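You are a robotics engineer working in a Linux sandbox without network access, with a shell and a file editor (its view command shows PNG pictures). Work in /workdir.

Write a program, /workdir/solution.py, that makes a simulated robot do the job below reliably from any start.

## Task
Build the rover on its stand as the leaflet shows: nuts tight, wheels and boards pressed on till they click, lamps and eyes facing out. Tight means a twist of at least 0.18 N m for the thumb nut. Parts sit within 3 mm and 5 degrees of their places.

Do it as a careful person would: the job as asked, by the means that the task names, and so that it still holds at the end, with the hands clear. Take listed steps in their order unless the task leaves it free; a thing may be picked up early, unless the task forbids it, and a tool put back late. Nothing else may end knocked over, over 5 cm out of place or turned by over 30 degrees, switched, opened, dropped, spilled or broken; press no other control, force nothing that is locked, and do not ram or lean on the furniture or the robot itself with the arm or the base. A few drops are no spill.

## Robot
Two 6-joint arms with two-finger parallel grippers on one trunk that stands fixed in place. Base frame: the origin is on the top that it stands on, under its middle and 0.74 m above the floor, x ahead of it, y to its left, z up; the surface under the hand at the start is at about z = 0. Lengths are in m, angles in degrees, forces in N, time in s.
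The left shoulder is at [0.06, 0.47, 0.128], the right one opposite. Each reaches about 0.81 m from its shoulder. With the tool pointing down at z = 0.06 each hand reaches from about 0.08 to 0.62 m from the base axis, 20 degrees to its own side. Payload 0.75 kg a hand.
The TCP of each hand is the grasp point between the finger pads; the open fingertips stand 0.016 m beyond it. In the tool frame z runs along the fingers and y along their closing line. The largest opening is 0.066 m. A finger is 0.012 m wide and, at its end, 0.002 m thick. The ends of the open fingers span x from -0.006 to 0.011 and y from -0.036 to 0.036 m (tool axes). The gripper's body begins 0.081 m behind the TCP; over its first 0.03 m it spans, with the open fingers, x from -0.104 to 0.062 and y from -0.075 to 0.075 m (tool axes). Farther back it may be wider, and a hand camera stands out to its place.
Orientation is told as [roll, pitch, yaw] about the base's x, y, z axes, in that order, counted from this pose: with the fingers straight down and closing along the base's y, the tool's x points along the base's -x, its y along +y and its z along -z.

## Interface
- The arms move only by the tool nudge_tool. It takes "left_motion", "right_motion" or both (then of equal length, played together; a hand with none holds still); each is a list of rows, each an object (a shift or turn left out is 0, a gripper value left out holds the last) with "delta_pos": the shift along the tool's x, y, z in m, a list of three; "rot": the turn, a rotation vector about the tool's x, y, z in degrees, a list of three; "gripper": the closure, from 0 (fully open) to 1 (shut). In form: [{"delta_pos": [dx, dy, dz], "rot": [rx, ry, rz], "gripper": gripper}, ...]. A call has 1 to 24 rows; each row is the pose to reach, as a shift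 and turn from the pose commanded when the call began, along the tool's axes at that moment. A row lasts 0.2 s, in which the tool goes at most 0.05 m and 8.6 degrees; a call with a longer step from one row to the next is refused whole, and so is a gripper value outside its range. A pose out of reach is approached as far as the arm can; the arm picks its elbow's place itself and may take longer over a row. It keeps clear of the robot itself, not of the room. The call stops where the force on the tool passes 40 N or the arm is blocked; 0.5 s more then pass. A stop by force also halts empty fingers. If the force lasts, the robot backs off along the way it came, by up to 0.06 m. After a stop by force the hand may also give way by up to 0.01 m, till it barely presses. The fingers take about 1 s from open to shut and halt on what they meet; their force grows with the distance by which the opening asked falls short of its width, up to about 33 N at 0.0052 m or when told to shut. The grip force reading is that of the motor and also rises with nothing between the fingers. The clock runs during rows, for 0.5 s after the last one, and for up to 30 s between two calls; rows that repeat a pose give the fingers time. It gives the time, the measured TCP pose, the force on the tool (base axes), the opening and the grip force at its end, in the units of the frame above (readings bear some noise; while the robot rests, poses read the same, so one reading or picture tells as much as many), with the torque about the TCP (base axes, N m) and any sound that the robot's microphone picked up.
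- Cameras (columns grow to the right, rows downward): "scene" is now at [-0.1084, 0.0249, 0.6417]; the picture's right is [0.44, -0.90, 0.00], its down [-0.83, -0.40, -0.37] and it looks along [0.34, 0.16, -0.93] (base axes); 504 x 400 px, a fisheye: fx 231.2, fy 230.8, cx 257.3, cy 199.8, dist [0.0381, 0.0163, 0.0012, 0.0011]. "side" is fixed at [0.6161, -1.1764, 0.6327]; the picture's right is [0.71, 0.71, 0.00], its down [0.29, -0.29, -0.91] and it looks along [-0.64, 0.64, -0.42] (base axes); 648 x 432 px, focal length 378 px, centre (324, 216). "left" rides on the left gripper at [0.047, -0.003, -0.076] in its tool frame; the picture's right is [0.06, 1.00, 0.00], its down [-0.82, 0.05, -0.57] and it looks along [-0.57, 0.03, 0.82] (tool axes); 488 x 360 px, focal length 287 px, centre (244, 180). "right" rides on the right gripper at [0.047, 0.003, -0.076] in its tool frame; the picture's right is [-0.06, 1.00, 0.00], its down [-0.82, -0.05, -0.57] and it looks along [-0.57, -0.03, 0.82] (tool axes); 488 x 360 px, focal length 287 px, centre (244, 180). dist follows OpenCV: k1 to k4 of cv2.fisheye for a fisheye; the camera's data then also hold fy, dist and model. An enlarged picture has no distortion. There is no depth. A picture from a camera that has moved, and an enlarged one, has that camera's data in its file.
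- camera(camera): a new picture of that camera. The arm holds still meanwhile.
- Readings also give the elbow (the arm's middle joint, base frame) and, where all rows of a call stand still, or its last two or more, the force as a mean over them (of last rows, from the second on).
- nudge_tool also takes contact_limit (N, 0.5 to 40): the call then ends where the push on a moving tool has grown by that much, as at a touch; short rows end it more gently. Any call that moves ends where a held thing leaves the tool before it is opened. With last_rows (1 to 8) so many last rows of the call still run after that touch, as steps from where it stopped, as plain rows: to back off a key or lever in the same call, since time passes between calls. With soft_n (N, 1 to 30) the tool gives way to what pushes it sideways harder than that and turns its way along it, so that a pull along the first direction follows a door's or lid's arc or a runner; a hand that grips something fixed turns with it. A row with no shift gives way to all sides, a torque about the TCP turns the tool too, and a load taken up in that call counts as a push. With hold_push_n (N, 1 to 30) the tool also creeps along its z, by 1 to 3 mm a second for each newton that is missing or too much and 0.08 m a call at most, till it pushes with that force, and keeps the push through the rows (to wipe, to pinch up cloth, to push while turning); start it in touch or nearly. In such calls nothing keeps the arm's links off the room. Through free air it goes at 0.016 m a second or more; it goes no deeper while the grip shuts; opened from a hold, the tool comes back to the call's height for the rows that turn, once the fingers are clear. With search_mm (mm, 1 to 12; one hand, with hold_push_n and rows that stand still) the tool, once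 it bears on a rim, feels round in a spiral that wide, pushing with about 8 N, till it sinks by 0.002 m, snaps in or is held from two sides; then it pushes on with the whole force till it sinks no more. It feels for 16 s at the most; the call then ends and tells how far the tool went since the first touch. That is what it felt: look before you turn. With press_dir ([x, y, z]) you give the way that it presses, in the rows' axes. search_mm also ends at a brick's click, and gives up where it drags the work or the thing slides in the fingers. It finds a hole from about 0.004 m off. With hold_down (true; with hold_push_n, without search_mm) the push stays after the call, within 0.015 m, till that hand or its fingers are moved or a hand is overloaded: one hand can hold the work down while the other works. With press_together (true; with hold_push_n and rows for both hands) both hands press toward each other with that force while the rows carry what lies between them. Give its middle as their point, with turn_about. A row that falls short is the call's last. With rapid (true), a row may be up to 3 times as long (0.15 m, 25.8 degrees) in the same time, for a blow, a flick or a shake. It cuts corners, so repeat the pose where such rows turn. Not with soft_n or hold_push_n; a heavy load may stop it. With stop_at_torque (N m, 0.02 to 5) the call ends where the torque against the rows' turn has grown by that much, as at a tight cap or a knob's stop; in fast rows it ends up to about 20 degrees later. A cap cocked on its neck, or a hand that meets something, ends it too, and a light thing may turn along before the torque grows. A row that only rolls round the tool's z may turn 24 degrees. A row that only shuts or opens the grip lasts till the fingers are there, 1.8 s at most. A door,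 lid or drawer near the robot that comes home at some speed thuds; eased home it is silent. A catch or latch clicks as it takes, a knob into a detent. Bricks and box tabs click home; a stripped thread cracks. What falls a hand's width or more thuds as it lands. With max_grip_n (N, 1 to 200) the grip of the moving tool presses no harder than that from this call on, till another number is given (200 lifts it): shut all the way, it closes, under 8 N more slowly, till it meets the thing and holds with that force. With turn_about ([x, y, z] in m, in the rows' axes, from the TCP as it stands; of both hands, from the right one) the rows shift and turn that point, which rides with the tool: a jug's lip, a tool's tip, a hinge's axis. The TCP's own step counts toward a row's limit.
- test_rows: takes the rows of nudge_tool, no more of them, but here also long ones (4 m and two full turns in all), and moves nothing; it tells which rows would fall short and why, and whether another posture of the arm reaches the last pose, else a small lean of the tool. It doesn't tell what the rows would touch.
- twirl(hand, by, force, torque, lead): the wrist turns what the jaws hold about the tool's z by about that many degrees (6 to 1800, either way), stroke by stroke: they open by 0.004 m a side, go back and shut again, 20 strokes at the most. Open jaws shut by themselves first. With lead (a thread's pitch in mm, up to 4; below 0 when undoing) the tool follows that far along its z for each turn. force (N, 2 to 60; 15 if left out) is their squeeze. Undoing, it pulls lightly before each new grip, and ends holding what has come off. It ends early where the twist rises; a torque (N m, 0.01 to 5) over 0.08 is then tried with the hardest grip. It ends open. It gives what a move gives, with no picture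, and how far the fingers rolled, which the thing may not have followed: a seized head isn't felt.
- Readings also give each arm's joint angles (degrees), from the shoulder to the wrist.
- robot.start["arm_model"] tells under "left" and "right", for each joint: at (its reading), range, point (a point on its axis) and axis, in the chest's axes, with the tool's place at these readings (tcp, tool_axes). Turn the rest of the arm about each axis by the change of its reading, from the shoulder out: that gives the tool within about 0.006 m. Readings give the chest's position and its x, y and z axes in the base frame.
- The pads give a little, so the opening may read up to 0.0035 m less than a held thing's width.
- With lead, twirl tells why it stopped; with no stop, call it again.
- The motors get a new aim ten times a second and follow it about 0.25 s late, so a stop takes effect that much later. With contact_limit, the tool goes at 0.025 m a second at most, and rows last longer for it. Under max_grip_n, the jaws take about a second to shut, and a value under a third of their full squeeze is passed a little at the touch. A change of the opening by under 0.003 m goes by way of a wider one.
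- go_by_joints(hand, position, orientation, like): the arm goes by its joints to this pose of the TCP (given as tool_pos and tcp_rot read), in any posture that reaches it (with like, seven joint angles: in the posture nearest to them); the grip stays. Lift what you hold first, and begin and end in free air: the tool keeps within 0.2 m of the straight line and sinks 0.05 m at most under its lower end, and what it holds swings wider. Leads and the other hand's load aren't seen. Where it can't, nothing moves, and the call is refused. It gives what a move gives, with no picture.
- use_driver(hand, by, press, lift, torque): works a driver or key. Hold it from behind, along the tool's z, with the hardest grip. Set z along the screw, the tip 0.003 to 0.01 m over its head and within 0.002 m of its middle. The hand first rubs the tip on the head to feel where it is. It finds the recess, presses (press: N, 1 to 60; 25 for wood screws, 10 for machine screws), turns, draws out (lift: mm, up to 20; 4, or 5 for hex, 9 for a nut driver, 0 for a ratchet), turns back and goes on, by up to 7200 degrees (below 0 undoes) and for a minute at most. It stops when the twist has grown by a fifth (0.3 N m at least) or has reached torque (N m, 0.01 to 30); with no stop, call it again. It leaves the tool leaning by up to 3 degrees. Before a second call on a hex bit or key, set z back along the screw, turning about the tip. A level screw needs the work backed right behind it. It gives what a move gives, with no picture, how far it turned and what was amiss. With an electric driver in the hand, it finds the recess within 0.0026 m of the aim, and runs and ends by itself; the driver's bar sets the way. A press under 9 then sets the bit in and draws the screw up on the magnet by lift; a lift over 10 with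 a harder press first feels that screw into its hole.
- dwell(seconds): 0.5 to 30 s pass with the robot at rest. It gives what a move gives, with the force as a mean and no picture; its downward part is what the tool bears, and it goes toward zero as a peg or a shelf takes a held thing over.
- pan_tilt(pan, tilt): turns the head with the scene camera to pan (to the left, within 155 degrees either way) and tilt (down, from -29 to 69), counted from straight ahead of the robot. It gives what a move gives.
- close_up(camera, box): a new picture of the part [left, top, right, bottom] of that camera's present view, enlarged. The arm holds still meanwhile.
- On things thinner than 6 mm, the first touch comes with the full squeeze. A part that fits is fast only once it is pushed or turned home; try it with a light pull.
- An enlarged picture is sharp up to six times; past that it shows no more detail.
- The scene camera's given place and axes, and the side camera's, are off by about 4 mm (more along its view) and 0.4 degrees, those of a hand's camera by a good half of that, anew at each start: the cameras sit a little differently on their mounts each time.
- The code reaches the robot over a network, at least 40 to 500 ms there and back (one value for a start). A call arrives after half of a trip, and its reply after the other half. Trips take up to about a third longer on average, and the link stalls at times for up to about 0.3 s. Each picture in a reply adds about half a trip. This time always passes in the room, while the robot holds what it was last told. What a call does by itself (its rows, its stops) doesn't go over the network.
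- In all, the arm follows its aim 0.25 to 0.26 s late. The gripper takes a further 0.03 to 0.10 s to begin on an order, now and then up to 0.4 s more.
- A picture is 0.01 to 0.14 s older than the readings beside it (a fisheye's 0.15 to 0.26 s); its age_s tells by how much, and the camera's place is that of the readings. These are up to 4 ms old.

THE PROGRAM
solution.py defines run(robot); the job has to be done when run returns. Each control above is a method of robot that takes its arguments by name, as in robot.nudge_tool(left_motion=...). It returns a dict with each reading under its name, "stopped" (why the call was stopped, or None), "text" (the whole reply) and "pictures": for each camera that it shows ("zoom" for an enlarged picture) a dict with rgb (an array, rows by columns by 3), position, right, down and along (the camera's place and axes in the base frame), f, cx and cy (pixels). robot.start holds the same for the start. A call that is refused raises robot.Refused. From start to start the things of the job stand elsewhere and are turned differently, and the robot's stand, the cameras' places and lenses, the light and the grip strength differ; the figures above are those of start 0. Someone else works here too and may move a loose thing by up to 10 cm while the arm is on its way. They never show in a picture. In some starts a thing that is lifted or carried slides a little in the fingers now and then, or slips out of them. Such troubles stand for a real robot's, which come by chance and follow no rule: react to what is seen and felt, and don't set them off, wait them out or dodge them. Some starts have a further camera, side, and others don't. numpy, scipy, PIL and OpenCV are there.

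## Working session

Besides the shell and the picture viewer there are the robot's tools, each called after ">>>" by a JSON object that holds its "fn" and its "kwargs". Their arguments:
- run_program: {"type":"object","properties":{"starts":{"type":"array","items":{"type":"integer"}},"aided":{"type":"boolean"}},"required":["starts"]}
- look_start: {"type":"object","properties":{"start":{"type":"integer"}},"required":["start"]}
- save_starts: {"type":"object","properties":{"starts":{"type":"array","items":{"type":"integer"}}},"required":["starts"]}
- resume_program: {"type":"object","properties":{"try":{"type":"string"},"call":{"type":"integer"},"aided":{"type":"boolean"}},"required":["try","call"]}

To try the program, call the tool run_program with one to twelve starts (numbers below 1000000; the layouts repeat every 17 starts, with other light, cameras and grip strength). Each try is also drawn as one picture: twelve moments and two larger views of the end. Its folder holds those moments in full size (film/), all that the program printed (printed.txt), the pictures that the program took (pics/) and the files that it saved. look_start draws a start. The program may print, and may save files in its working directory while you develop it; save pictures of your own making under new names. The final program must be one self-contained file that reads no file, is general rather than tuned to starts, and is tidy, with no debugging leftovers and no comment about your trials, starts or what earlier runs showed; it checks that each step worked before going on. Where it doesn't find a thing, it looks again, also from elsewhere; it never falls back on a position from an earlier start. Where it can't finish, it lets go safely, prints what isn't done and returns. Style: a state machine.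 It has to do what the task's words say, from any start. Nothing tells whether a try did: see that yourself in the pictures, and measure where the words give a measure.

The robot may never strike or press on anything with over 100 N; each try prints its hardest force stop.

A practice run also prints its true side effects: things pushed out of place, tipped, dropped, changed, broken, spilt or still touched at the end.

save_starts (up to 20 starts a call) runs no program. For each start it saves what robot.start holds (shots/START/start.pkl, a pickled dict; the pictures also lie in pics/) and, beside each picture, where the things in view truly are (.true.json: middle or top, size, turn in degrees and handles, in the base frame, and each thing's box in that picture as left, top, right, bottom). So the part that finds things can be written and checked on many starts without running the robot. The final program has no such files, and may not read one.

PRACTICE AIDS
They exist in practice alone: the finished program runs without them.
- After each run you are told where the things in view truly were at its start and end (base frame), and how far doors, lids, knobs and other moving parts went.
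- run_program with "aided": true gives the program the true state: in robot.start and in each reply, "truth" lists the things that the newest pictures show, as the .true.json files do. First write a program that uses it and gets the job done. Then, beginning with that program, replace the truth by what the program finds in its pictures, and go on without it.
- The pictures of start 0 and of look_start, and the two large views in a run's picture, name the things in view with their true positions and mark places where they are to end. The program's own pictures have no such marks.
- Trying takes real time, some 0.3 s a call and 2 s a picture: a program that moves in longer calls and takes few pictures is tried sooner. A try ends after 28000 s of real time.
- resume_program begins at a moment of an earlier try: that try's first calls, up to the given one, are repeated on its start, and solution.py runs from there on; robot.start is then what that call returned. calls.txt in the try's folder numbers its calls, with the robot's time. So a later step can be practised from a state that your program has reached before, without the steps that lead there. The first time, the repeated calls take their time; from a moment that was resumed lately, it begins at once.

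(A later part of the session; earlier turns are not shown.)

```bash
cd /workdir && cat src/i_job.py
```

```text
# ---------------------------------------------------------------- the job

class SiteLost(Trouble):
    """The hand's camera does not show the tray or the stand where it was."""


class PartLost(Trouble):
    """The part is not where it was."""


class Job:
    """The state machine. Each state does one thing, checks it, and names the next state."""

    MOST_SETBACKS = 9  # for one step
    NUT_OPENING = 34.0
    NUT_RISE = 6.2  # how high a nut rests on the start of its thread, whose pitch is 1 mm
    NUT_TORQUE = 0.29  # N m

    def __init__(self, robot):
        self.link = Link(robot)
        self.arms = [Arm(self.link, 'left'), Arm(self.link, 'right')]
        self.bench = Bench(self.link, self.arms)
        self.todo, self.reviewed = list(LEAFLET), False
        self.arm, self.plan, self.origin, self.held = self.arms[1], None, None, None
        self.trouble, self.setbacks, self.failed = None, 0, []
        self.lost, self.searches = False, 0
        self.open_latches, self.turned = 0, 0.0
        self.state = 'survey'

    def run(self):
        while self.state:
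            try:
                self.state = getattr(self, self.state)()
            except Trouble as trouble:
                self.trouble, self.setbacks = trouble, self.setbacks + 1
                self.lost = self.lost or isinstance(trouble, PartLost)
                if self.setbacks > self.MOST_SETBACKS + 6:
                    self.state = 'report'
                elif self.state != 'survey':
                    self.state = 'retreat'

    # States: finding the way

    def survey(self):
        """Clear the head's view, and find the trays and the stand."""
        self.link.call('pan_tilt', pan=(0, 15, -15)[self.setbacks % 3], tilt=68)
        for arm in self.arms:
            arm.reset_aim()
            arm.travel(shift(x=-15 * (self.setbacks % 3)) @ arm.home, 150, Arm.OPEN)
            if not self.bench.locate_camera(arm):
                raise Trouble('the fingers are not seen')
        if not self.bench.survey():
            raise Trouble('the kit is not found')
        self.setbacks = 0
        return 'choose'

    def choose(self):
        """Pick the arm and the grip for the next part."""
        self.plan = None
        if self.setbacks > self.MOST_SETBACKS or (self.reviewed and not self.todo):
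            return 'finish'
        if not self.todo:
            return 'review'
        if self.lost:
            return 'search'
        bench, step, plan = self.bench, self.todo[0], None
        if self.arm is self.nearest_arm():
            plan = Planner(bench, step, [self.arm], self.failed).direct()
        if not plan:
            self.park()
            plan = Planner(bench, step, self.arms, self.failed).plan()
        if not plan:
            self.failed = []
            raise PartLost('no grip reaches it')
        self.arm = plan.arm
        if self.unknown_sites():
            return 'acquaint'
        self.plan, self.part.local = plan, self.part.local @ plan.like
        return 'approach'

    def acquaint(self):
        """Let an arm learn where its hand truly is over a tray or the stand."""
        arm, site = self.arm, self.unknown_sites()[0]
        arm.work_at(site)
        if site is self.bench.stand:
            self.go(site.pose @ shift(-25, 0, max(125, self.bench.top(site) + 50)))
            self.look()
            self.go(site.pose @ shift(-25, 0, self.bench.top(site) + 20))
        else:
            self.go(shift(150, np.sign(site.pose[1, 3]) * 235, 140))
        self.look()
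        arm.known.add(site)
        return 'choose'

    # States: moving a part

    def approach(self):
        """Bring the open hand over the part, and see that it is there."""
        part = self.part
        self.arm.work_at(self.bench.site_of(part))
        self.go(part.pose @ self.plan.hold @ shift(z=42), Arm.OPEN)
        if self.bench.locate_part(self.look(part), part, UNMOVED if self.is_engaged() else RESTING) < 0.4:
            raise PartLost('it is not where it was')
        return 'take'

    def take(self):
        """Close the fingers on the part, see how it sits in them, and lift it."""
        arm, part, plan = self.arm, self.part, self.plan
        rise = shift(z=min(carry(inv(plan.hold), part.shape.box())[:, 2].max(), 20) + 5)
        arm.move(part.pose @ plan.hold @ rise, opening=self.widest_opening())
        self.bench.locate_part(self.look(), part, UNMOVED)
        goal = part.pose @ plan.hold
        arm.settle(goal @ rise, 1.2, 4)
        arm.move(goal, 4)
        arm.settle(goal, 1.2, 1.0)
        arm.grip(0, max_grip_n=200)
        if not self.grips():
            raise PartLost(f'the fingers closed to {arm.opening:.1f} mm')
        self.origin, engaged = part.pose, self.is_engaged()
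        views = self.look(part)
        slip = untwist(inv(arm.hand.pose) @ part.pose @ plan.hold)
        part.pose = arm.hand.pose @ twist(slip * [1, 0, 1, 0, 1, 0]) @ inv(plan.hold)
        arm.pads.local = shift(z=3)
        part.attach(arm.pads)
        self.bench.locate_part(views, part, GRIPPED)
        self.held = arm.pads.local
        if engaged:
            return plan.step.finish
        self.turned = 0.0
        arm.move(shift(z=16) @ arm.hand.pose, 3)
        return 'bring'

    def bring(self):
        """Carry the part to where both it and its seat are in sight, with a look before going down."""
        self.arm.work_at(self.bench.site_of(self.base))
        aside = shift(-25, 30) if self.part.shape.size > LARGE else shift()
        goal = shift(z=30 if self.is_sideways() else 18) @ self.hand_at(self.plan.step.entry + 5) @ aside
        above = self.bench.top(self.arm.site) + self.bench.hang(self.arm, goal) - goal[2, 3]
        if above > 0:
            self.go(shift(z=above + 10) @ goal)
            self.look()
        self.go(goal)
        self.check_hold()
        return 'insert'

    def insert(self):
        """Feel the part into its lead-in."""
        entry = self.plan.step.entry
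        for attempt in range(5):
            self.arm.move(self.hand_at(entry + 5), 6)
            self.check_hold()
            self.arm.settle(self.hand_at(entry + 2), 0.7, 2, self.way())
            snaps = self.link.sounds.count('snap')
            for radius in 0, 1.8 + 0.5 * attempt:
                self.push(entry - 5, radius)
                if self.short() < entry - 2.5 or self.link.sounds.count('snap') > snaps:
                    return self.plan.step.finish
        raise Trouble('it does not go in')

    def lower(self):
        """Set the part all the way down; where it sticks, lift it a little and line it up again."""
        for radius in 0, 0.8, 1.5:
            if self.short() < 1.2:
                break
            if radius:
                self.arm.settle(self.hand_at(min(self.short() + 3, self.plan.step.entry - 1.5)), 0.5, 1, self.way(), 3)
            self.push(-2, radius)
        return 'release'

    def press(self):
        """Press the part on till it clicks; with no click, try it with a light pull."""
        for beyond in (1.5, 3, 4.5) if self.is_sideways() else (4, 8, 12):
            for radius in 0, 1.2:
                if self.unlatched() > 0:
                    self.push(-beyond, radius)
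            if 'snap' in self.link.sounds and self.short() < 2.5:
                return 'release'
        self.push(7)
        if self.short() > 3.5:
            raise Trouble('it does not click')
        self.push(-1)
        return 'release'

    def squeeze(self):
        """Press a part again that may have popped off its latch."""
        for radius in 0, 1.2:
            if self.unlatched() > 0:
                self.push(-3 if self.is_sideways() else -5, radius)
        return 'release'

    def release(self):
        """Open the fingers and draw them clear."""
        self.let_go(self.plan.width + Planner.LEAVING_GAP)
        self.back_off()
        return 'inspect'

    def inspect(self):
        """See that the part stayed in its place."""
        part, step = self.part, self.todo[0]
        part.pose = self.seat()
        if self.bench.locate_part(self.study(self.seat() @ self.plan.hold @ shift(z=42)), part, PLACED) < 0.35:
            raise PartLost('it is not in its place')
        if not self.is_final():
            self.setbacks += 1
            return 'choose'
        if not self.bench.is_home(step):
            raise Trouble('it sits askew')
        if step.finish != 'lower':
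            part.pose = self.seat()
        self.tick_off()
        return 'choose'

    # States: a nut

    def screw(self):
        """Run the nut most of the way down with wide, light strokes."""
        arm = self.arm
        if not self.turned:
            self.push(self.NUT_RISE - 3)
        self.let_go(self.NUT_OPENING)
        middle = float(np.clip(arm.joints[5], -80, 80))
        self.straddle(middle, TCP_TO_HAND[0, 3], 10)
        first, last = arm.farthest_roll(90), arm.farthest_roll(-90)
        while self.turned + first - last < 360 * (self.NUT_RISE - 0.6):
            arm.roll(first, self.NUT_OPENING)
            arm.roll(last, 0, max_grip_n=10)
            self.count_turn(first - last)
            if arm.twist() > 0.1:
                break
            self.straddle(middle, TCP_TO_HAND[0, 3], 10)
        return 'tighten'

    def tighten(self):
        """Turn the nut from flat to flat with a hard grip till the wrist feels enough torque."""
        arm = self.arm
        middle = float(np.clip(arm.posture(self.seat() @ self.plan.hold)[5], -148, 148))
        for _ in range(20):
            self.straddle(middle, 0.8, 5.5)
            arm.roll(middle + 22.5, self.NUT_OPENING)
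            arm.grip(0, max_grip_n=200)
            for wrist in middle + np.arange(17.5, -23, -5):
                arm.roll(wrist, 0)
                self.count_turn(5)
                if arm.twist() > self.NUT_TORQUE:
                    return 'release'
            arm.relax()
        raise Trouble('it does not get tight')

    # States: setbacks and the end

    def retreat(self):
        """Get clear after a trouble. If the site may have moved, look at it from the head."""
        arm, trouble = self.arm, self.trouble
        arm.reset_aim()
        if self.plan:
            self.failed.append(self.plan)
        if self.is_carrying() and not self.grips():
            self.part.attach(self.bench.site_near(self.part.middle))
            self.part.pose = shift(z=TRAY_FLOOR - self.part.corners[:, 2].min()) @ self.part.pose
            self.lost = True
        elif self.is_carrying() and self.bench.is_entered(self.todo[0]):
            self.let_go(self.plan.width + Planner.LEAVING_GAP)
        if not self.is_carrying():
            self.plan = None
            arm.grip(min(Arm.OPEN, arm.opening + 6))
            self.back_off()
        elif norm((self.seat() - self.part.pose)[:3, 3]) < self.plan.step.entry + 2:
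            arm.move(self.hand_at(self.plan.step.entry + 5), 3)
        if isinstance(trouble, (SiteLost, Stopped)) and arm.site:
            self.park()
            self.bench.refind(arm.site)
        if not self.is_carrying():
            return 'choose'
        self.lost = False
        if self.is_final() and (not isinstance(trouble, SiteLost) or self.setbacks > 2):
            self.plan = replace(self.plan, step=Planner(self.bench, self.todo[0]).setting_down(self.origin))
        return 'bring' if self.setbacks <= self.MOST_SETBACKS + 2 else 'finish'

    def search(self):
        """Look for a lost part from the head, nearby at first and then all over the bench.
        A hand then looks at the likeliest places, and where the part was last."""
        bench, part, last = self.bench, self.part, self.part.pose
        self.park()
        self.searches += 1
        if self.searches % 2:
            centre, radius, views = np.r_[part.middle[:2], 10], 130, bench.overview([part.middle])[0]
        else:
            centre, radius, views = np.r_[160, 0, 10], 480, bench.overview()[0]
        places = [pose for _, pose in bench.candidates(part, views, centre, radius, 2, last)[:3]]
        try:
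            self.lost = not any(self.is_near(place, last) for place in (*places, last))
        finally:
            if self.lost:
                part.pose = last
        if self.lost:
            raise PartLost('it is not found')
        self.searches = 0
        return 'choose'

    def review(self):
        """Look the rover over from two sides. A part that is not seen in its place is done again."""
        bench = self.bench
        self.arm.work_at(bench.stand)
        self.reviewed = True
        fit = Fit(self.study(self.vantage(bench.named['green board'])), bench.parts, bench.scene, {bench.stand: FLAT * 0.1}, (4,))
        for step in LEAFLET:
            share, seen = fit.match([bench.named[step.part]])
            if seen > 40 and share < 0.25:
                self.todo.append(step)
        return 'choose'

    def finish(self):
        """Set down what the hand still holds, and park it."""
        if self.is_carrying():
            with suppress(Stopped):
                self.arm.move(shift(z=-self.part.corners[:, 2].min()) @ self.arm.hand.pose, 4, contact_limit=8)
            self.let_go(self.plan.width + Planner.LEAVING_GAP)
            self.back_off()
        self.park()
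        return 'report'

    def report(self):
        if self.todo:
            print(f'Stopped at the {self.todo[0].part}: {self.trouble}.')
            print('Not done:', ', '.join(step.part for step in self.todo))
        else:
            print('The rover is built.')

    # What the states ask

    @property
    def part(self):
        return self.bench.named[self.todo[0].part]

    @property
    def base(self):
        return self.bench.named[self.plan.step.base]

    def seat(self):
        return self.bench.seat(self.plan.step)

    def way(self):
        return self.bench.way(self.plan.step)

    def short(self):
        return self.bench.short(self.plan.step)

    def hand_at(self, short):
        """Where the hand is when the part in it is this far from home."""
        return shift(*-short * self.way()) @ self.seat() @ inv(self.part.pose) @ self.arm.hand.pose

    def is_final(self):
        return self.plan.step is self.todo[0]

    def is_engaged(self):
        """Whether the part is on its latch or thread, from which it must not be pulled."""
        return self.todo[0].finish != 'lower' and self.bench.is_entered(self.todo[0])

    def is_sideways(self):
        return self.way()[2] > -0.5

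    def is_carrying(self):
        return bool(self.todo) and self.part.rides_on(self.arm.hand)

    def grips(self):
        """Whether the fingers stand as far apart as the part is wide, less what the pads give."""
        return abs(self.arm.opening + 1.2 - self.plan.width) < 3

    def unlatched(self):
        """How many latches are open, going by the clicks and pops."""
        sounds = self.link.sounds
        return self.open_latches + (self.todo[0].finish == 'press') + sounds.count('pop') - sounds.count('snap')

    def nearest_arm(self):
        return min(self.arms, key=lambda arm: arm.distance(self.part.pose))

    def unknown_sites(self):
        return [site for site in (self.bench.site_of(self.part), self.bench.stand) if site not in self.arm.known]

    def widest_opening(self):
        """How far the fingers may open round the part."""
        hand = self.part.pose @ self.plan.hold
        openings = np.minimum(Arm.OPEN, self.plan.width + np.linspace(Planner.TAKING_GAP, Planner.LEAVING_GAP, 4))
        return next((opening for opening in openings if self.bench.room(self.arm, hand, opening, self.part) > 2), openings[-1])

    def vantage(self, part):
        """A pose from which the hand sees a part from above."""
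        above = shift(*part.middle[:2], max(part.corners[:, 2].max() + 40, self.bench.top(self.arm.site) + 15))
        return self.first_free([above @ turn(z=angle) for angle in (0, 45, -45, 90, -90, 135, -135)], above)

    def first_free(self, poses, otherwise):
        """The first of the poses to which the open hand can go."""
        arm = self.arm
        return next((pose for pose in map(arm.leaned, poses)
                     if arm.reaches(pose) and self.bench.room(arm, pose, Arm.OPEN) > 4 and arm.clears_body(pose)), otherwise)

    # What the states do

    def park(self):
        if not self.arm.is_parked():
            self.go(self.arm.home)
            self.arm.reset_aim()

    def go(self, goal, opening=None):
        arm = self.arm
        if norm((goal - arm.hand.pose)[:2, 3]) < 6 and norm(untwist(inv(goal) @ arm.hand.pose)[3:]) < 5:
            arm.move(arm.leaned(goal), opening=opening)
        else:
            arm.travel(goal, self.bench.travel_height(arm, goal), opening)

    def look(self, part=None, touching=False):
        """Take pictures from the hand, and correct from them where it is. While the hand is
        touching, the rover may rock, and a push from the side may slide the stand."""
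        bench = self.bench
        views = bench.views(self.arm, part)
        if touching and (self.is_sideways() or self.plan.step.finish == 'screw'):
            bench.locate(views, bench.group(bench.stand), bench.stand, FLAT * 1.5, slide=10)
        if bench.locate_hand(self.arm, views, self.part if self.todo else None) < (0.25 if touching else 0.5):
            raise SiteLost('the hand does not see what it should')
        return views

    def study(self, pose):
        """Look from a pose and from beside it, which tells heights too."""
        raised = shift(z=max(0, self.bench.top(self.arm.site) + 10 - pose[2, 3])) @ pose
        beside = self.first_free([raised @ shift(y=y) for y in (45, -45)], shift(z=20) @ raised)
        views = []
        for place in pose, beside:
            self.go(place, Arm.OPEN)
            views += [view.fixed() for view in self.look(self.part if self.todo else None)]
        return views

    def is_near(self, place, last):
        """Look whether the lost part, last seen at `last`, lies near a place, and how."""
        bench, part = self.bench, self.part
        part.pose = place
        if self.arm is not self.nearest_arm():
            self.park()
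            self.arm = self.nearest_arm()
        self.arm.work_at(bench.site_near(part.middle))
        part.attach(self.arm.site)
        views = self.study(self.vantage(part))
        part.pose = bench.candidates(part, views, part.middle, 25, part.shape.size / 50, last)[0][1]
        return bench.locate_part(views, part, UNMOVED) > 0.45

    def check_hold(self, touching=False):
        """Measure how the part sits in the fingers."""
        part, pads = self.part, self.arm.pads
        if not self.grips():
            raise PartLost('it has left the fingers')
        pads.local = self.held
        share = self.bench.locate_part(self.look(part, touching), part, CARRIED)
        if np.abs(untwist(inv(self.held) @ pads.local)).max() > 1.4:
            self.held = pads.local
        if share < 0.25 and self.is_final():
            raise Trouble('it is not seen in the fingers')

    def push(self, short, radius=0.0):
        """Aim the part this far short of home and see where it got to. With a radius, it first
        circles under a light load."""
        arm = self.arm
        if radius:
            arm.wiggle(self.hand_at(max(short, self.short() - 3)), self.way(), radius)
        arm.move(self.hand_at(short), np.clip(abs(self.short() - short) / 8, 1.5, 4), free=False)
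        arm.relax()
        self.check_hold(touching=True)

    def let_go(self, opening):
        self.arm.relax()
        self.part.attach(self.base)
        self.arm.grip(min(Arm.OPEN, opening))

    def back_off(self):
        self.arm.move(self.arm.leaned(self.arm.hand.pose @ shift(z=25)), 4)

    def straddle(self, wrist, ahead, height):
        """Set the open fingertips round the nut, at a height over the deck, its axis `ahead` of their middle."""
        arm = self.arm
        arm.roll(wrist, self.NUT_OPENING)
        self.look(touching=True)
        goal = shift(*self.seat()[:3, 3]) @ turn(z=heading(arm.hand.pose)) @ shift(-ahead, 0, height)
        if norm((goal - arm.hand.pose)[:3, 3]) > 1.2:
            arm.settle(goal, 0.8, 0.7, tries=8)
            arm.relax()

    def count_turn(self, angle):
        if not self.grips():
            raise PartLost('it is not on its post')
        self.turned += angle
        self.part.pose = self.seat() @ shift(z=max(0, self.NUT_RISE - self.turned / 360))

    def tick_off(self):
        """Close a step. While a latch has popped, the pressed parts are pressed again, one by one."""
        sounds, unlatched, step = self.link.sounds, self.unlatched(), self.todo.pop(0)
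        self.setbacks, self.failed = 0, []
        self.open_latches = max(0, unlatched) if 'pop' in sounds or step.finish == 'squeeze' else 0
        sounds.clear()
        if not self.open_latches:
            self.todo = [other for other in self.todo if other.finish != 'squeeze']
        elif step.finish != 'squeeze':
            pressed = [other for other in LEAFLET if other.finish == 'press' and other not in self.todo]
            pressed.sort(key=lambda other: other.way != step.way)
            self.todo[:0] = [replace(other, finish='squeeze') for other in 2 * pressed]
        elif not self.todo or self.todo[0].finish != 'squeeze':
            self.open_latches = 0


def run(robot):
    Job(robot).run()
```

```bash
cd /workdir && cat src/a_geometry.py src/b_shapes.py src/c_kit.py
```

```text
import copy
import re
from contextlib import suppress
from dataclasses import dataclass, replace
from itertools import chain, product
from operator import itemgetter

import cv2
import numpy as np
from scipy.spatial import ConvexHull
from scipy.spatial.transform import Rotation


# ---------------------------------------------------------------- geometry
# Lengths are in mm and angles in degrees; a pose is a 4 x 4 matrix.

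def shift(x=0.0, y=0.0, z=0.0):
    pose = np.eye(4)
    pose[:3, 3] = x, y, z
    return pose


def turn(x=0.0, y=0.0, z=0.0):
    """The pose that turns by a rotation vector."""
    pose = np.eye(4)
    pose[:3, :3] = cv2.Rodrigues(np.radians([x, y, z]).astype(float))[0]
    return pose


def pivot(point, rotation):
    """The pose that turns by a rotation vector about a point."""
    return shift(*point) @ turn(*rotation) @ shift(*-np.asarray(point))


def twist(six):
    return shift(*six[:3]) @ turn(*six[3:])


def untwist(pose):
    return np.r_[pose[:3, 3], Rotation.from_matrix(pose[:3, :3]).as_rotvec(degrees=True)]


def inv(pose):
    out = np.eye(4)
    out[:3, :3] = pose[:3, :3].T
    out[:3, 3] = -pose[:3, :3].T @ pose[:3, 3]
    return out


def rigid(axes, origin):
    """The pose nearest to these axes (columns) at this origin."""
    u, _, vt = np.linalg.svd(axes)
    pose = shift(*origin)
    pose[:3, :3] = u @ vt
    return pose


def carry(pose, points):
    return np.asarray(points, float) @ pose[:3, :3].T + pose[:3, 3]


def unit(vectors):
    return vectors / (np.linalg.norm(vectors, axis=-1, keepdims=True) + 1e-12)


def dot(a, b):
    return np.einsum('...i,...i->...', a, b)


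def norm(vector):
    return float(np.linalg.norm(vector))


def wrap(angle, period=360.0):
    return (angle + period / 2) % period - period / 2


def heading(pose):
    return float(np.degrees(np.arctan2(pose[1, 0], pose[0, 0])))


def lean(pose):
    return float(np.degrees(np.arccos(np.clip(pose[2, 2], -1, 1))))


# ---------------------------------------------------------------- shapes

def spread(length, spacing):
    """Places from 0 to 1, evenly along a length."""
    count = int(round(length / spacing))
    return (np.arange(count) + 0.5) / max(count, 1)


class Solid:
    """A box, or a cylinder along `axis` in that box, with rounded edges."""

    def __init__(self, x, y, z, colour, rounding=0.0, weight=1.0, axis=None):
        self.lo, self.hi = np.sort(np.array([x, y, z], float), axis=1).T
        self.colour, self.rounding, self.weight, self.axis = colour, rounding, weight, axis

    def edges(self, spacing):
        """Rows of place in the box (0 to 1), tangent, both face normals, and a flank flag."""
        size, eye, rows = self.hi - self.lo, np.eye(3), []
        for a in range(3) if self.axis is None else [self.axis]:
            along, b, c = eye[a], eye[(a + 1) % 3], eye[(a + 2) % 3]
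            if self.axis is None:
                rows += [np.r_[s * along + i * b + j * c, along, (2 * i - 1) * b, (2 * j - 1) * c, 0]
                         for i in (0, 1) for j in (0, 1) for s in spread(size[a], spacing)]
                continue
            rows += [np.r_[s * along + (b + c) / 2, side * along, b, c, 1]
                     for side in (-1, 1) for s in spread(size[a], spacing)]
            for s in spread(max(np.pi * size[(a + 1) % 3], 14 * spacing), spacing):
                out = np.cos(2 * np.pi * s) * b + np.sin(2 * np.pi * s) * c
                rows += [np.r_[i * along + (b + c + out) / 2, np.cross(along, out), out, (2 * i - 1) * along, 0]
                         for i in (0, 1)]
        return np.array(rows).reshape(-1, 13)

    def hit(self, origin, rays):
        """Distance along each unit ray to the solid, infinite where it misses."""
        near, far = np.zeros(len(rays)), np.full(len(rays), np.inf)
        for a in range(3) if self.axis is None else [self.axis]:
            t0, t1 = (self.lo[a] - origin[a]) / rays[:, a], (self.hi[a] - origin[a]) / rays[:, a]
            near, far = np.maximum(near, np.minimum(t0, t1)), np.minimum(far, np.maximum(t0, t1))
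        if self.axis is not None:
            across = [(self.axis + 1) % 3, (self.axis + 2) % 3]
            o, d = (origin - (self.lo + self.hi) / 2)[across], rays[:, across]
            a, b = dot(d, d), d @ o
            gap = b * b - a * (o @ o - (self.hi - self.lo)[across[0]] ** 2 / 4)
            root = np.sqrt(np.maximum(gap, 0))
            near = np.maximum(near, (-b - root) / a)
            far = np.where(gap > 0, np.minimum(far, (-b + root) / a), -1)
        return np.where(near < far, near, np.inf)

    def distance(self, points):
        """About how far outside each point lies."""
        beyond = np.maximum(self.lo - points, points - self.hi)
        if self.axis is not None:
            across = [(self.axis + 1) % 3, (self.axis + 2) % 3]
            radial = np.linalg.norm((points - (self.lo + self.hi) / 2)[:, across], axis=1)
            beyond[:, across] = (radial - (self.hi - self.lo)[across[0]] / 2)[:, None]
        return beyond.max(1)


class Hull:
    """A convex solid given by its corners."""

    def __init__(self, corners, colour, weight=1.0):
        self.hull = ConvexHull(np.array(corners, float))
        self.lo, self.hi = self.hull.min_bound, self.hull.max_bound
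        self.planes = np.unique(self.hull.equations.round(5), axis=0)
        self.colour, self.rounding, self.weight = colour, 0.0, weight

    def edges(self, spacing):
        hull, rows = self.hull, []
        for face, others in enumerate(hull.neighbors):
            for corner, other in enumerate(others):
                normals = hull.equations[[face, other], :3]
                if other > face and dot(*normals) < 0.95:
                    a, b = hull.points[np.delete(hull.simplices[face], corner)]
                    rows += [np.r_[(a + s * (b - a) - self.lo) / (self.hi - self.lo), unit(b - a), normals.ravel(), 0]
                             for s in spread(norm(b - a), spacing)]
        return np.array(rows).reshape(-1, 13)

    def hit(self, origin, rays):
        slope = rays @ self.planes[:, :3].T + 1e-12
        t = -(self.planes[:, :3] @ origin + self.planes[:, 3]) / slope
        near, far = np.where(slope < 0, t, 0).max(1), np.where(slope > 0, t, np.inf).min(1)
        return np.where(np.maximum(near, 0) < far, near, np.inf)

    def distance(self, points):
        return (points @ self.planes[:, :3].T + self.planes[:, 3]).max(1)


class Shape:
    """A thing made of solids, with points spread along their edges."""

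    def __init__(self, *solids, spacing=2.0):
        self.solids, self.spacing = solids, spacing
        self.lo = np.min([s.lo for s in solids], axis=0)
        self.hi = np.max([s.hi for s in solids], axis=0)
        self.middle, self.size = (self.lo + self.hi) / 2, norm(self.hi - self.lo)
        parts = [s.edges(spacing if s.weight else 4 * spacing) for s in solids]
        self.owner = np.repeat(np.arange(len(solids)), [len(p) for p in parts])
        rows = np.vstack(parts)
        self.place, self.tangent, self.face1, self.face2 = np.split(rows[:, :12], 4, axis=1)
        self.flank = rows[:, 12] > 0
        lo, hi = (np.array([getattr(s, end) for s in solids])[self.owner] for end in ('lo', 'hi'))
        self.corner = lo + self.place * (hi - lo)
        self.radius = dot(hi - lo, np.abs(self.face1)) / 2 * self.flank
        self.rounding = np.array([s.rounding for s in solids])[self.owner] * ~self.flank
        self.weight = np.array([s.weight for s in solids])[self.owner]

    def box(self):
        return np.array([[x, y, z] for x in (self.lo[0], self.hi[0]) for y in (self.lo[1], self.hi[1])
                         for z in (self.lo[2], self.hi[2])])

    def resting_poses(self):
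        """The ways to lie on level ground with the middle over the origin, upright first."""
        planes, poses = ConvexHull(self.corner - self.middle).equations, []
        for down in np.array([[0, 0, -1], [0, 0, 1], [1, 0, 0], [-1, 0, 0], [0, 1, 0], [0, -1, 0]]):
            for _ in range(4):
                *down, depth = planes[np.argmin(planes[:, :3] @ down / planes[:, 3])]
            tilt = Rotation.align_vectors([[0, 0, -1]], [down])[0].as_rotvec(degrees=True)
            poses.append(shift(z=-depth) @ turn(*tilt) @ shift(*-self.middle))
        return poses

    def distance(self, points, most):
        """How far the nearest of the points lies outside, up to `most`."""
        points = points[np.all((points > self.lo - most) & (points < self.hi + most), axis=1)]
        return min(solid.distance(points).min(initial=most) for solid in self.solids) if len(points) else most

    def gap(self, other, pose, most=5.0):
        """The room between this shape and another that has `pose` in this one's frame."""
        corners = carry(pose, other.box())
        if np.any(corners.min(0) > self.hi + most) or np.any(corners.max(0) < self.lo - most):
            return most
        return min(self.distance(carry(pose, other.corner), most), other.distance(carry(inv(pose), self.corner), most))

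    def outline(self, eye):
        """For each edge point as seen from `eye`: its sharp and its rounded place, the way
        out of the solid across the line of sight, and how well it can be measured."""
        sight = unit(self.corner - eye)
        out = unit(np.cross(self.tangent, sight))
        both = self.face1 + self.face2
        cos1, cos2 = -dot(self.face1, sight), -dot(self.face2, sight)
        crease = (np.minimum(cos1, cos2) > 0) & ~self.flank
        out *= np.where(self.flank | (dot(out, both) > 0), 1, -1)[:, None]
        sharp = self.corner + out * self.radius[:, None]
        bulge = np.where(crease[:, None], both * 0.707, out)
        point = sharp + self.rounding[:, None] * (bulge - both)
        weight = self.weight * np.where(crease, 0.5 / (1 + (self.rounding / 0.4) ** 2), 1)
        weight = weight * (self.flank | (np.maximum(cos1, cos2) > 0))
        return sharp, point, out, weight


class Body:
    """A frame in the tree of poses, with a shape or without."""

    def __init__(self, name, parent=None, local=None, shape=None):
        self.name, self.parent, self.shape = name, parent, shape
        self.local = np.eye(4) if local is None else local

    @property
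    def pose(self):
        return self.local if self.parent is None else self.parent.pose @ self.local

    @pose.setter
    def pose(self, pose):
        pose = pose if self.parent is None else inv(self.parent.pose) @ pose
        self.local = rigid(pose[:3, :3], pose[:3, 3])

    @property
    def middle(self):
        return carry(self.pose, self.shape.middle)

    @property
    def corners(self):
        return carry(self.pose, self.shape.box())

    def attach(self, parent):
        pose, self.parent = self.pose, parent
        self.pose = pose

    def rides_on(self, other):
        return self is other or (self.parent is not None and self.parent.rides_on(other))


# ---------------------------------------------------------------- the kit
# A part's frame lies in the middle of its underside; x points to the rover's rear.

BLACK, GREY, STEEL, WOOD = (35, 32, 30), (125, 118, 110), (140, 134, 128), (190, 160, 115)
ORANGE, YELLOW, WHITE, GREEN = (180, 80, 30), (190, 145, 20), (190, 175, 155), (35, 85, 40)
BLUE, PURPLE, TEAL, RED, ANY = (45, 70, 140), (90, 45, 115), (45, 95, 115), (160, 35, 28), (np.nan,) * 3
TRAY_FLOOR = 4.0
LARGE = 120.0  # a part of this size fills a hand's picture


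def span(half, middle=0.0):
    return middle - half, middle + half


def rod(x, y, radius, z, colour, **more):
    return Solid(span(radius, x), span(radius, y), z, colour, axis=2, **more)


def axle(x, z, radius, y, colour, **more):
    return Solid(span(radius, x), y, span(radius, z), colour, axis=1, **more)


def hole(x, y, radius, z):
    return rod(x, y, radius, (z - 0.05, z + 0.02), ANY, weight=0.5)


def finger_shape(side):
    def level(z, bulge=0.0):
        inner, outer = 0.078 * z, min(1.55 + 0.41 * z, 25)
        return [(x, side * y, z) for x, y in ((-5.05 - 0.36 * z - bulge / 4, inner), (5.05 + 0.315 * z, inner),
                                              (-5.05 - 0.21 * z - bulge, outer), (5.05 + 0.19 * z, outer))]

    return Shape(Hull(level(0) + level(32), BLACK), Hull(level(32) + level(48), BLACK, 0),
                 Hull(level(48) + level(63, 11) + level(75, 11), BLACK, 0), spacing=1.0)


def stand_shape():
    return Shape(Solid(span(72), span(52), (0, 7.6), STEEL, 0.6), Solid(span(52), span(24), (7.6, 31), STEEL, 0.9),
                 *(rod(42 * s, -13 * s, 3, (31, 39), ANY, rounding=1.5) for s in (1, -1)))


def chassis_shape():
    solids = [Solid((-68, 74), span(24), (0, 3), BLACK, 0.3), Solid((-26.7, 44.5), span(43), (0, 3), BLACK, 0.3)]
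    solids.append(rod(-60, 0, 8, (-16, 0), WHITE, weight=0))
    for s in (1, -1):
        outer, inner, across = span(0.05, 42.9 * s), span(0.05, 18.2 * s), (18.2 * s, 43 * s)
        low = (((-24.6, 42.3), outer, 10.3), ((-24.6, 42.3), inner, 10.3), ((-26.7, -24.6), across, 12.3),
               ((42.3, 44.5), across, 12.3), (span(0.05, 31.4 * s), span(17), 8))
        tall = (((-23, -16), outer), ((-8, -0.8), outer), ((-23, -0.8), inner))
        solids += [Solid(x, y, (3, z), BLACK, weight=0.5) for x, y, z in low]
        solids += [Solid(x, y, (10.3, 18.2), BLACK, weight=0.5) for x, y in tall]
        solids += [rod(54 * s, 0, 2.85, (3, 51), ANY, rounding=1.5), hole(42 * s, -13 * s, 3.6, 3)]
    return Shape(*solids)


def deck_shape():
    solids = [Solid((-83, 70), span(30), (0, 3), ORANGE, 0.4), Solid(span(20), span(3), (3, 8.8), ORANGE, 0.8, 0.3)]
    walls = [(span(0.05, x), span(24.6), 10.1) for x in (-82.6, -69.1)]
    for s in (1, -1):
        walls += [(span(28.2), span(0.05, y * s), 7.6) for y in (18.9, 29.9)]
        walls += [(span(0.05, x), (18.9 * s, 29.9 * s), 7.6) for x in span(28.2)]
        walls.append(((-82.6, -69.1), span(0.05, 24.6 * s), 10.1))
        solids.append(hole(54 * s, 0, 3.5, 3))
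    return Shape(*solids, *(Solid(x, y, (3, z), ORANGE, weight=0.4) for x, y, z in walls))


def motor_shape(side):
    return Shape(Solid((-31.9, 5), span(9.4), (0, 22), YELLOW, 1.5),
                 axle(-21, 11.2, 2.6, (9.4 * side, 21.1 * side), WHITE, rounding=0.8),
                 Solid((5, 11.8), span(8.2), span(10.8, 11.2), WHITE, 1.5, 0.5),
                 Solid((11.8, 27), span(8), span(10, 11.2), ANY, 4, 0),
                 Solid((27, 31.6), span(6.9), span(9.2, 11.2), BLACK, 2, 0.5), spacing=1.5)


def wheel_shape():
    """The wheel's frame lies in its middle; the hub points along y."""
    return Shape(axle(0, 0, 29.8, span(4.6), BLACK, rounding=1), axle(0, 0, 5.6, (4.6, 13.2), BLACK),
                 axle(0, 0, 2.8, (13.15, 13.22), ANY, weight=0.5), axle(0, 0, 7, (-4.8, -4.6), YELLOW), spacing=1.5)


def computer_shape():
    vents = [Solid(span(0.6, x), (0, 10.9), (10.95, 11.02), BLACK, weight=0.3) for x in range(-18, 19, 4)]
    return Shape(Solid(span(29.8), span(14.8), (0, 11), WHITE, 1.2), Solid(span(20), (-11.2, -6.9), (11, 15.3), BLACK, 1),
                 *vents, spacing=1.5)


def green_board_shape():
    return Shape(Solid(span(30), span(15), (8.3, 9.8), GREEN, 0.3),
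                 Solid(span(28.9), (9.35, 14.8), (0, 8.3), BLACK), Solid(span(28.9), (-14.8, -3.9), (0, 8.3), BLACK),
                 Solid(span(1.65, -18), span(7), (9.8, 14.7), BLACK, 1),
                 Solid(span(2.45, 18), span(5), (9.8, 14.7), BLACK, 1),
                 Solid(span(3.9), span(3.5, 4), (9.8, 10.8), BLACK, weight=0.5),
                 Solid(span(3), span(2, -8), (9.8, 10.8), BLACK, weight=0.5), spacing=1.5)


def small_board_shape(colour, chip):
    return Shape(Solid(span(8), span(10.95), (9.5, 11), colour, 0.3), Solid(span(7.85), span(10.85), (0, 9.5), BLACK),
                 chip, spacing=1.0)


def light_bar_shape():
    """The lamps face along -x."""
    lamps = [Solid((-3.6, -3), span(2.45, y), span(2.45, 10.9), WHITE, weight=0.5) for y in (-18, -6, 6, 18)]
    return Shape(Solid(span(3), span(25.8), (0, 17), WHITE, 1), Solid((-3.05, -2.5), span(24), (6.9, 15), BLACK),
                 *lamps, spacing=1.5)


def range_finder_shape():
    """The eyes face along -x."""
    eyes = [Solid((-11, -4), span(7.4, y), span(7.4, 17.7), ANY, axis=0, weight=0.5) for y in (-12, 12)]
    return Shape(Solid(span(4), span(21.9), (0, 26.9), RED, 1), *eyes, spacing=1.5)


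def tray_shape(x, y, holders=()):
    rims = [Solid((x[0] + 10, x[1] - 10), side, (0, 12), GREY, 1, 0.3) for side in ((y[0], y[0] + 3), (y[1] - 3, y[1]))]
    rims += [Solid(side, (y[0] + 10, y[1] - 10), (0, 12), GREY, 1, 0.3) for side in ((x[0], x[0] + 3), (x[1] - 3, x[1]))]
    return Shape(Solid(x, y, (0, TRAY_FLOOR), GREY, weight=0), *rims,
                 *(Solid(hx, hy, (TRAY_FLOOR, top), GREY) for hx, hy, top in holders), spacing=4.0)


GRIPPER_BODY = Shape(Solid((-59, 62), span(80), (93, 130), BLACK), Solid((62, 107), span(35), (93, 130), BLACK), spacing=12.0)
BATTERY = Shape(Solid(span(28.9), span(16.9), (0, 29.9), TEAL, 2))
SPACER = Shape(rod(0, 0, 8.03, (0, 34), WHITE), hole(0, 0, 3.4, 34), hole(0, 0, 3.4, 0), spacing=1.0)
NUT = Shape(rod(0, 0, 12.8, (13, 14), BLACK), rod(0, 0, 12.8, (4, 13), BLACK, weight=0.2),
            rod(0, 0, 7, (0, 4), BLACK), hole(0, 0, 3.25, 14), hole(0, 0, 3.25, 0), spacing=1.0)
BLUE_BOARD = small_board_shape(BLUE, Solid(span(2.9), span(2.9), (11, 12), BLACK, weight=0.5))
PURPLE_BOARD = small_board_shape(PURPLE, Solid(span(4.7), span(5.8), (11, 13.3), ANY, 0.3))

# How the kit is packed: each tray's shape, and its parts with their shapes and places.
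PACKING = {
    'frame tray': (tray_shape((-198.1, 96.2), (-157.3, 67.1)), {
        'chassis': (chassis_shape(), shift(-3, 0, 21.7)),
        'deck': (deck_shape(), shift(5, -103, 13.7)),
        'battery': (BATTERY, shift(-143, 17, 4)),
        'front nut': (NUT, shift(-119, -61, 4)),
        'rear nut': (NUT, shift(-119, -113, 4)),
        'front spacer': (SPACER, shift(-167, -61, 4)),
        'rear spacer': (SPACER, shift(-167, -113, 4))}),
    'electronics tray': (tray_shape((-156.5, 142.2), (-184.5, 40.4), (
        (span(22, 87.1), span(6.7, -145.2), 11.7), (span(22, -2.7), span(6.7, -136.3), 11.7),
        (span(6, -118), span(29, -24), 8.4), (span(6, -118), span(29, -114), 8.4),
        (span(7, -66.8), span(25, -124), 9.8))), {
        'right motor': (motor_shape(-1), shift(88, -3.5, 4)),
        'left motor': (motor_shape(1), shift(88, -77.5, 4)),
        'right wheel': (wheel_shape(), shift(87.1, -145.2, 34)),
        'left wheel': (wheel_shape(), shift(-2.7, -136.3, 34) @ turn(z=180)),
        'computer': (computer_shape(), shift(0, 0, 4)),
        'green board': (green_board_shape(), shift(0, -67, 4)),
        'blue board': (BLUE_BOARD, shift(-70, 4, 4)),
        'purple board': (PURPLE_BOARD, shift(-70, -52, 4)),
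        'right light bar': (light_bar_shape(), shift(-118, -114, 4)),
        'left light bar': (light_bar_shape(), shift(-118, -24, 4)),
        'range finder': (range_finder_shape(), shift(-66.8, -124, 4))}),
}
```

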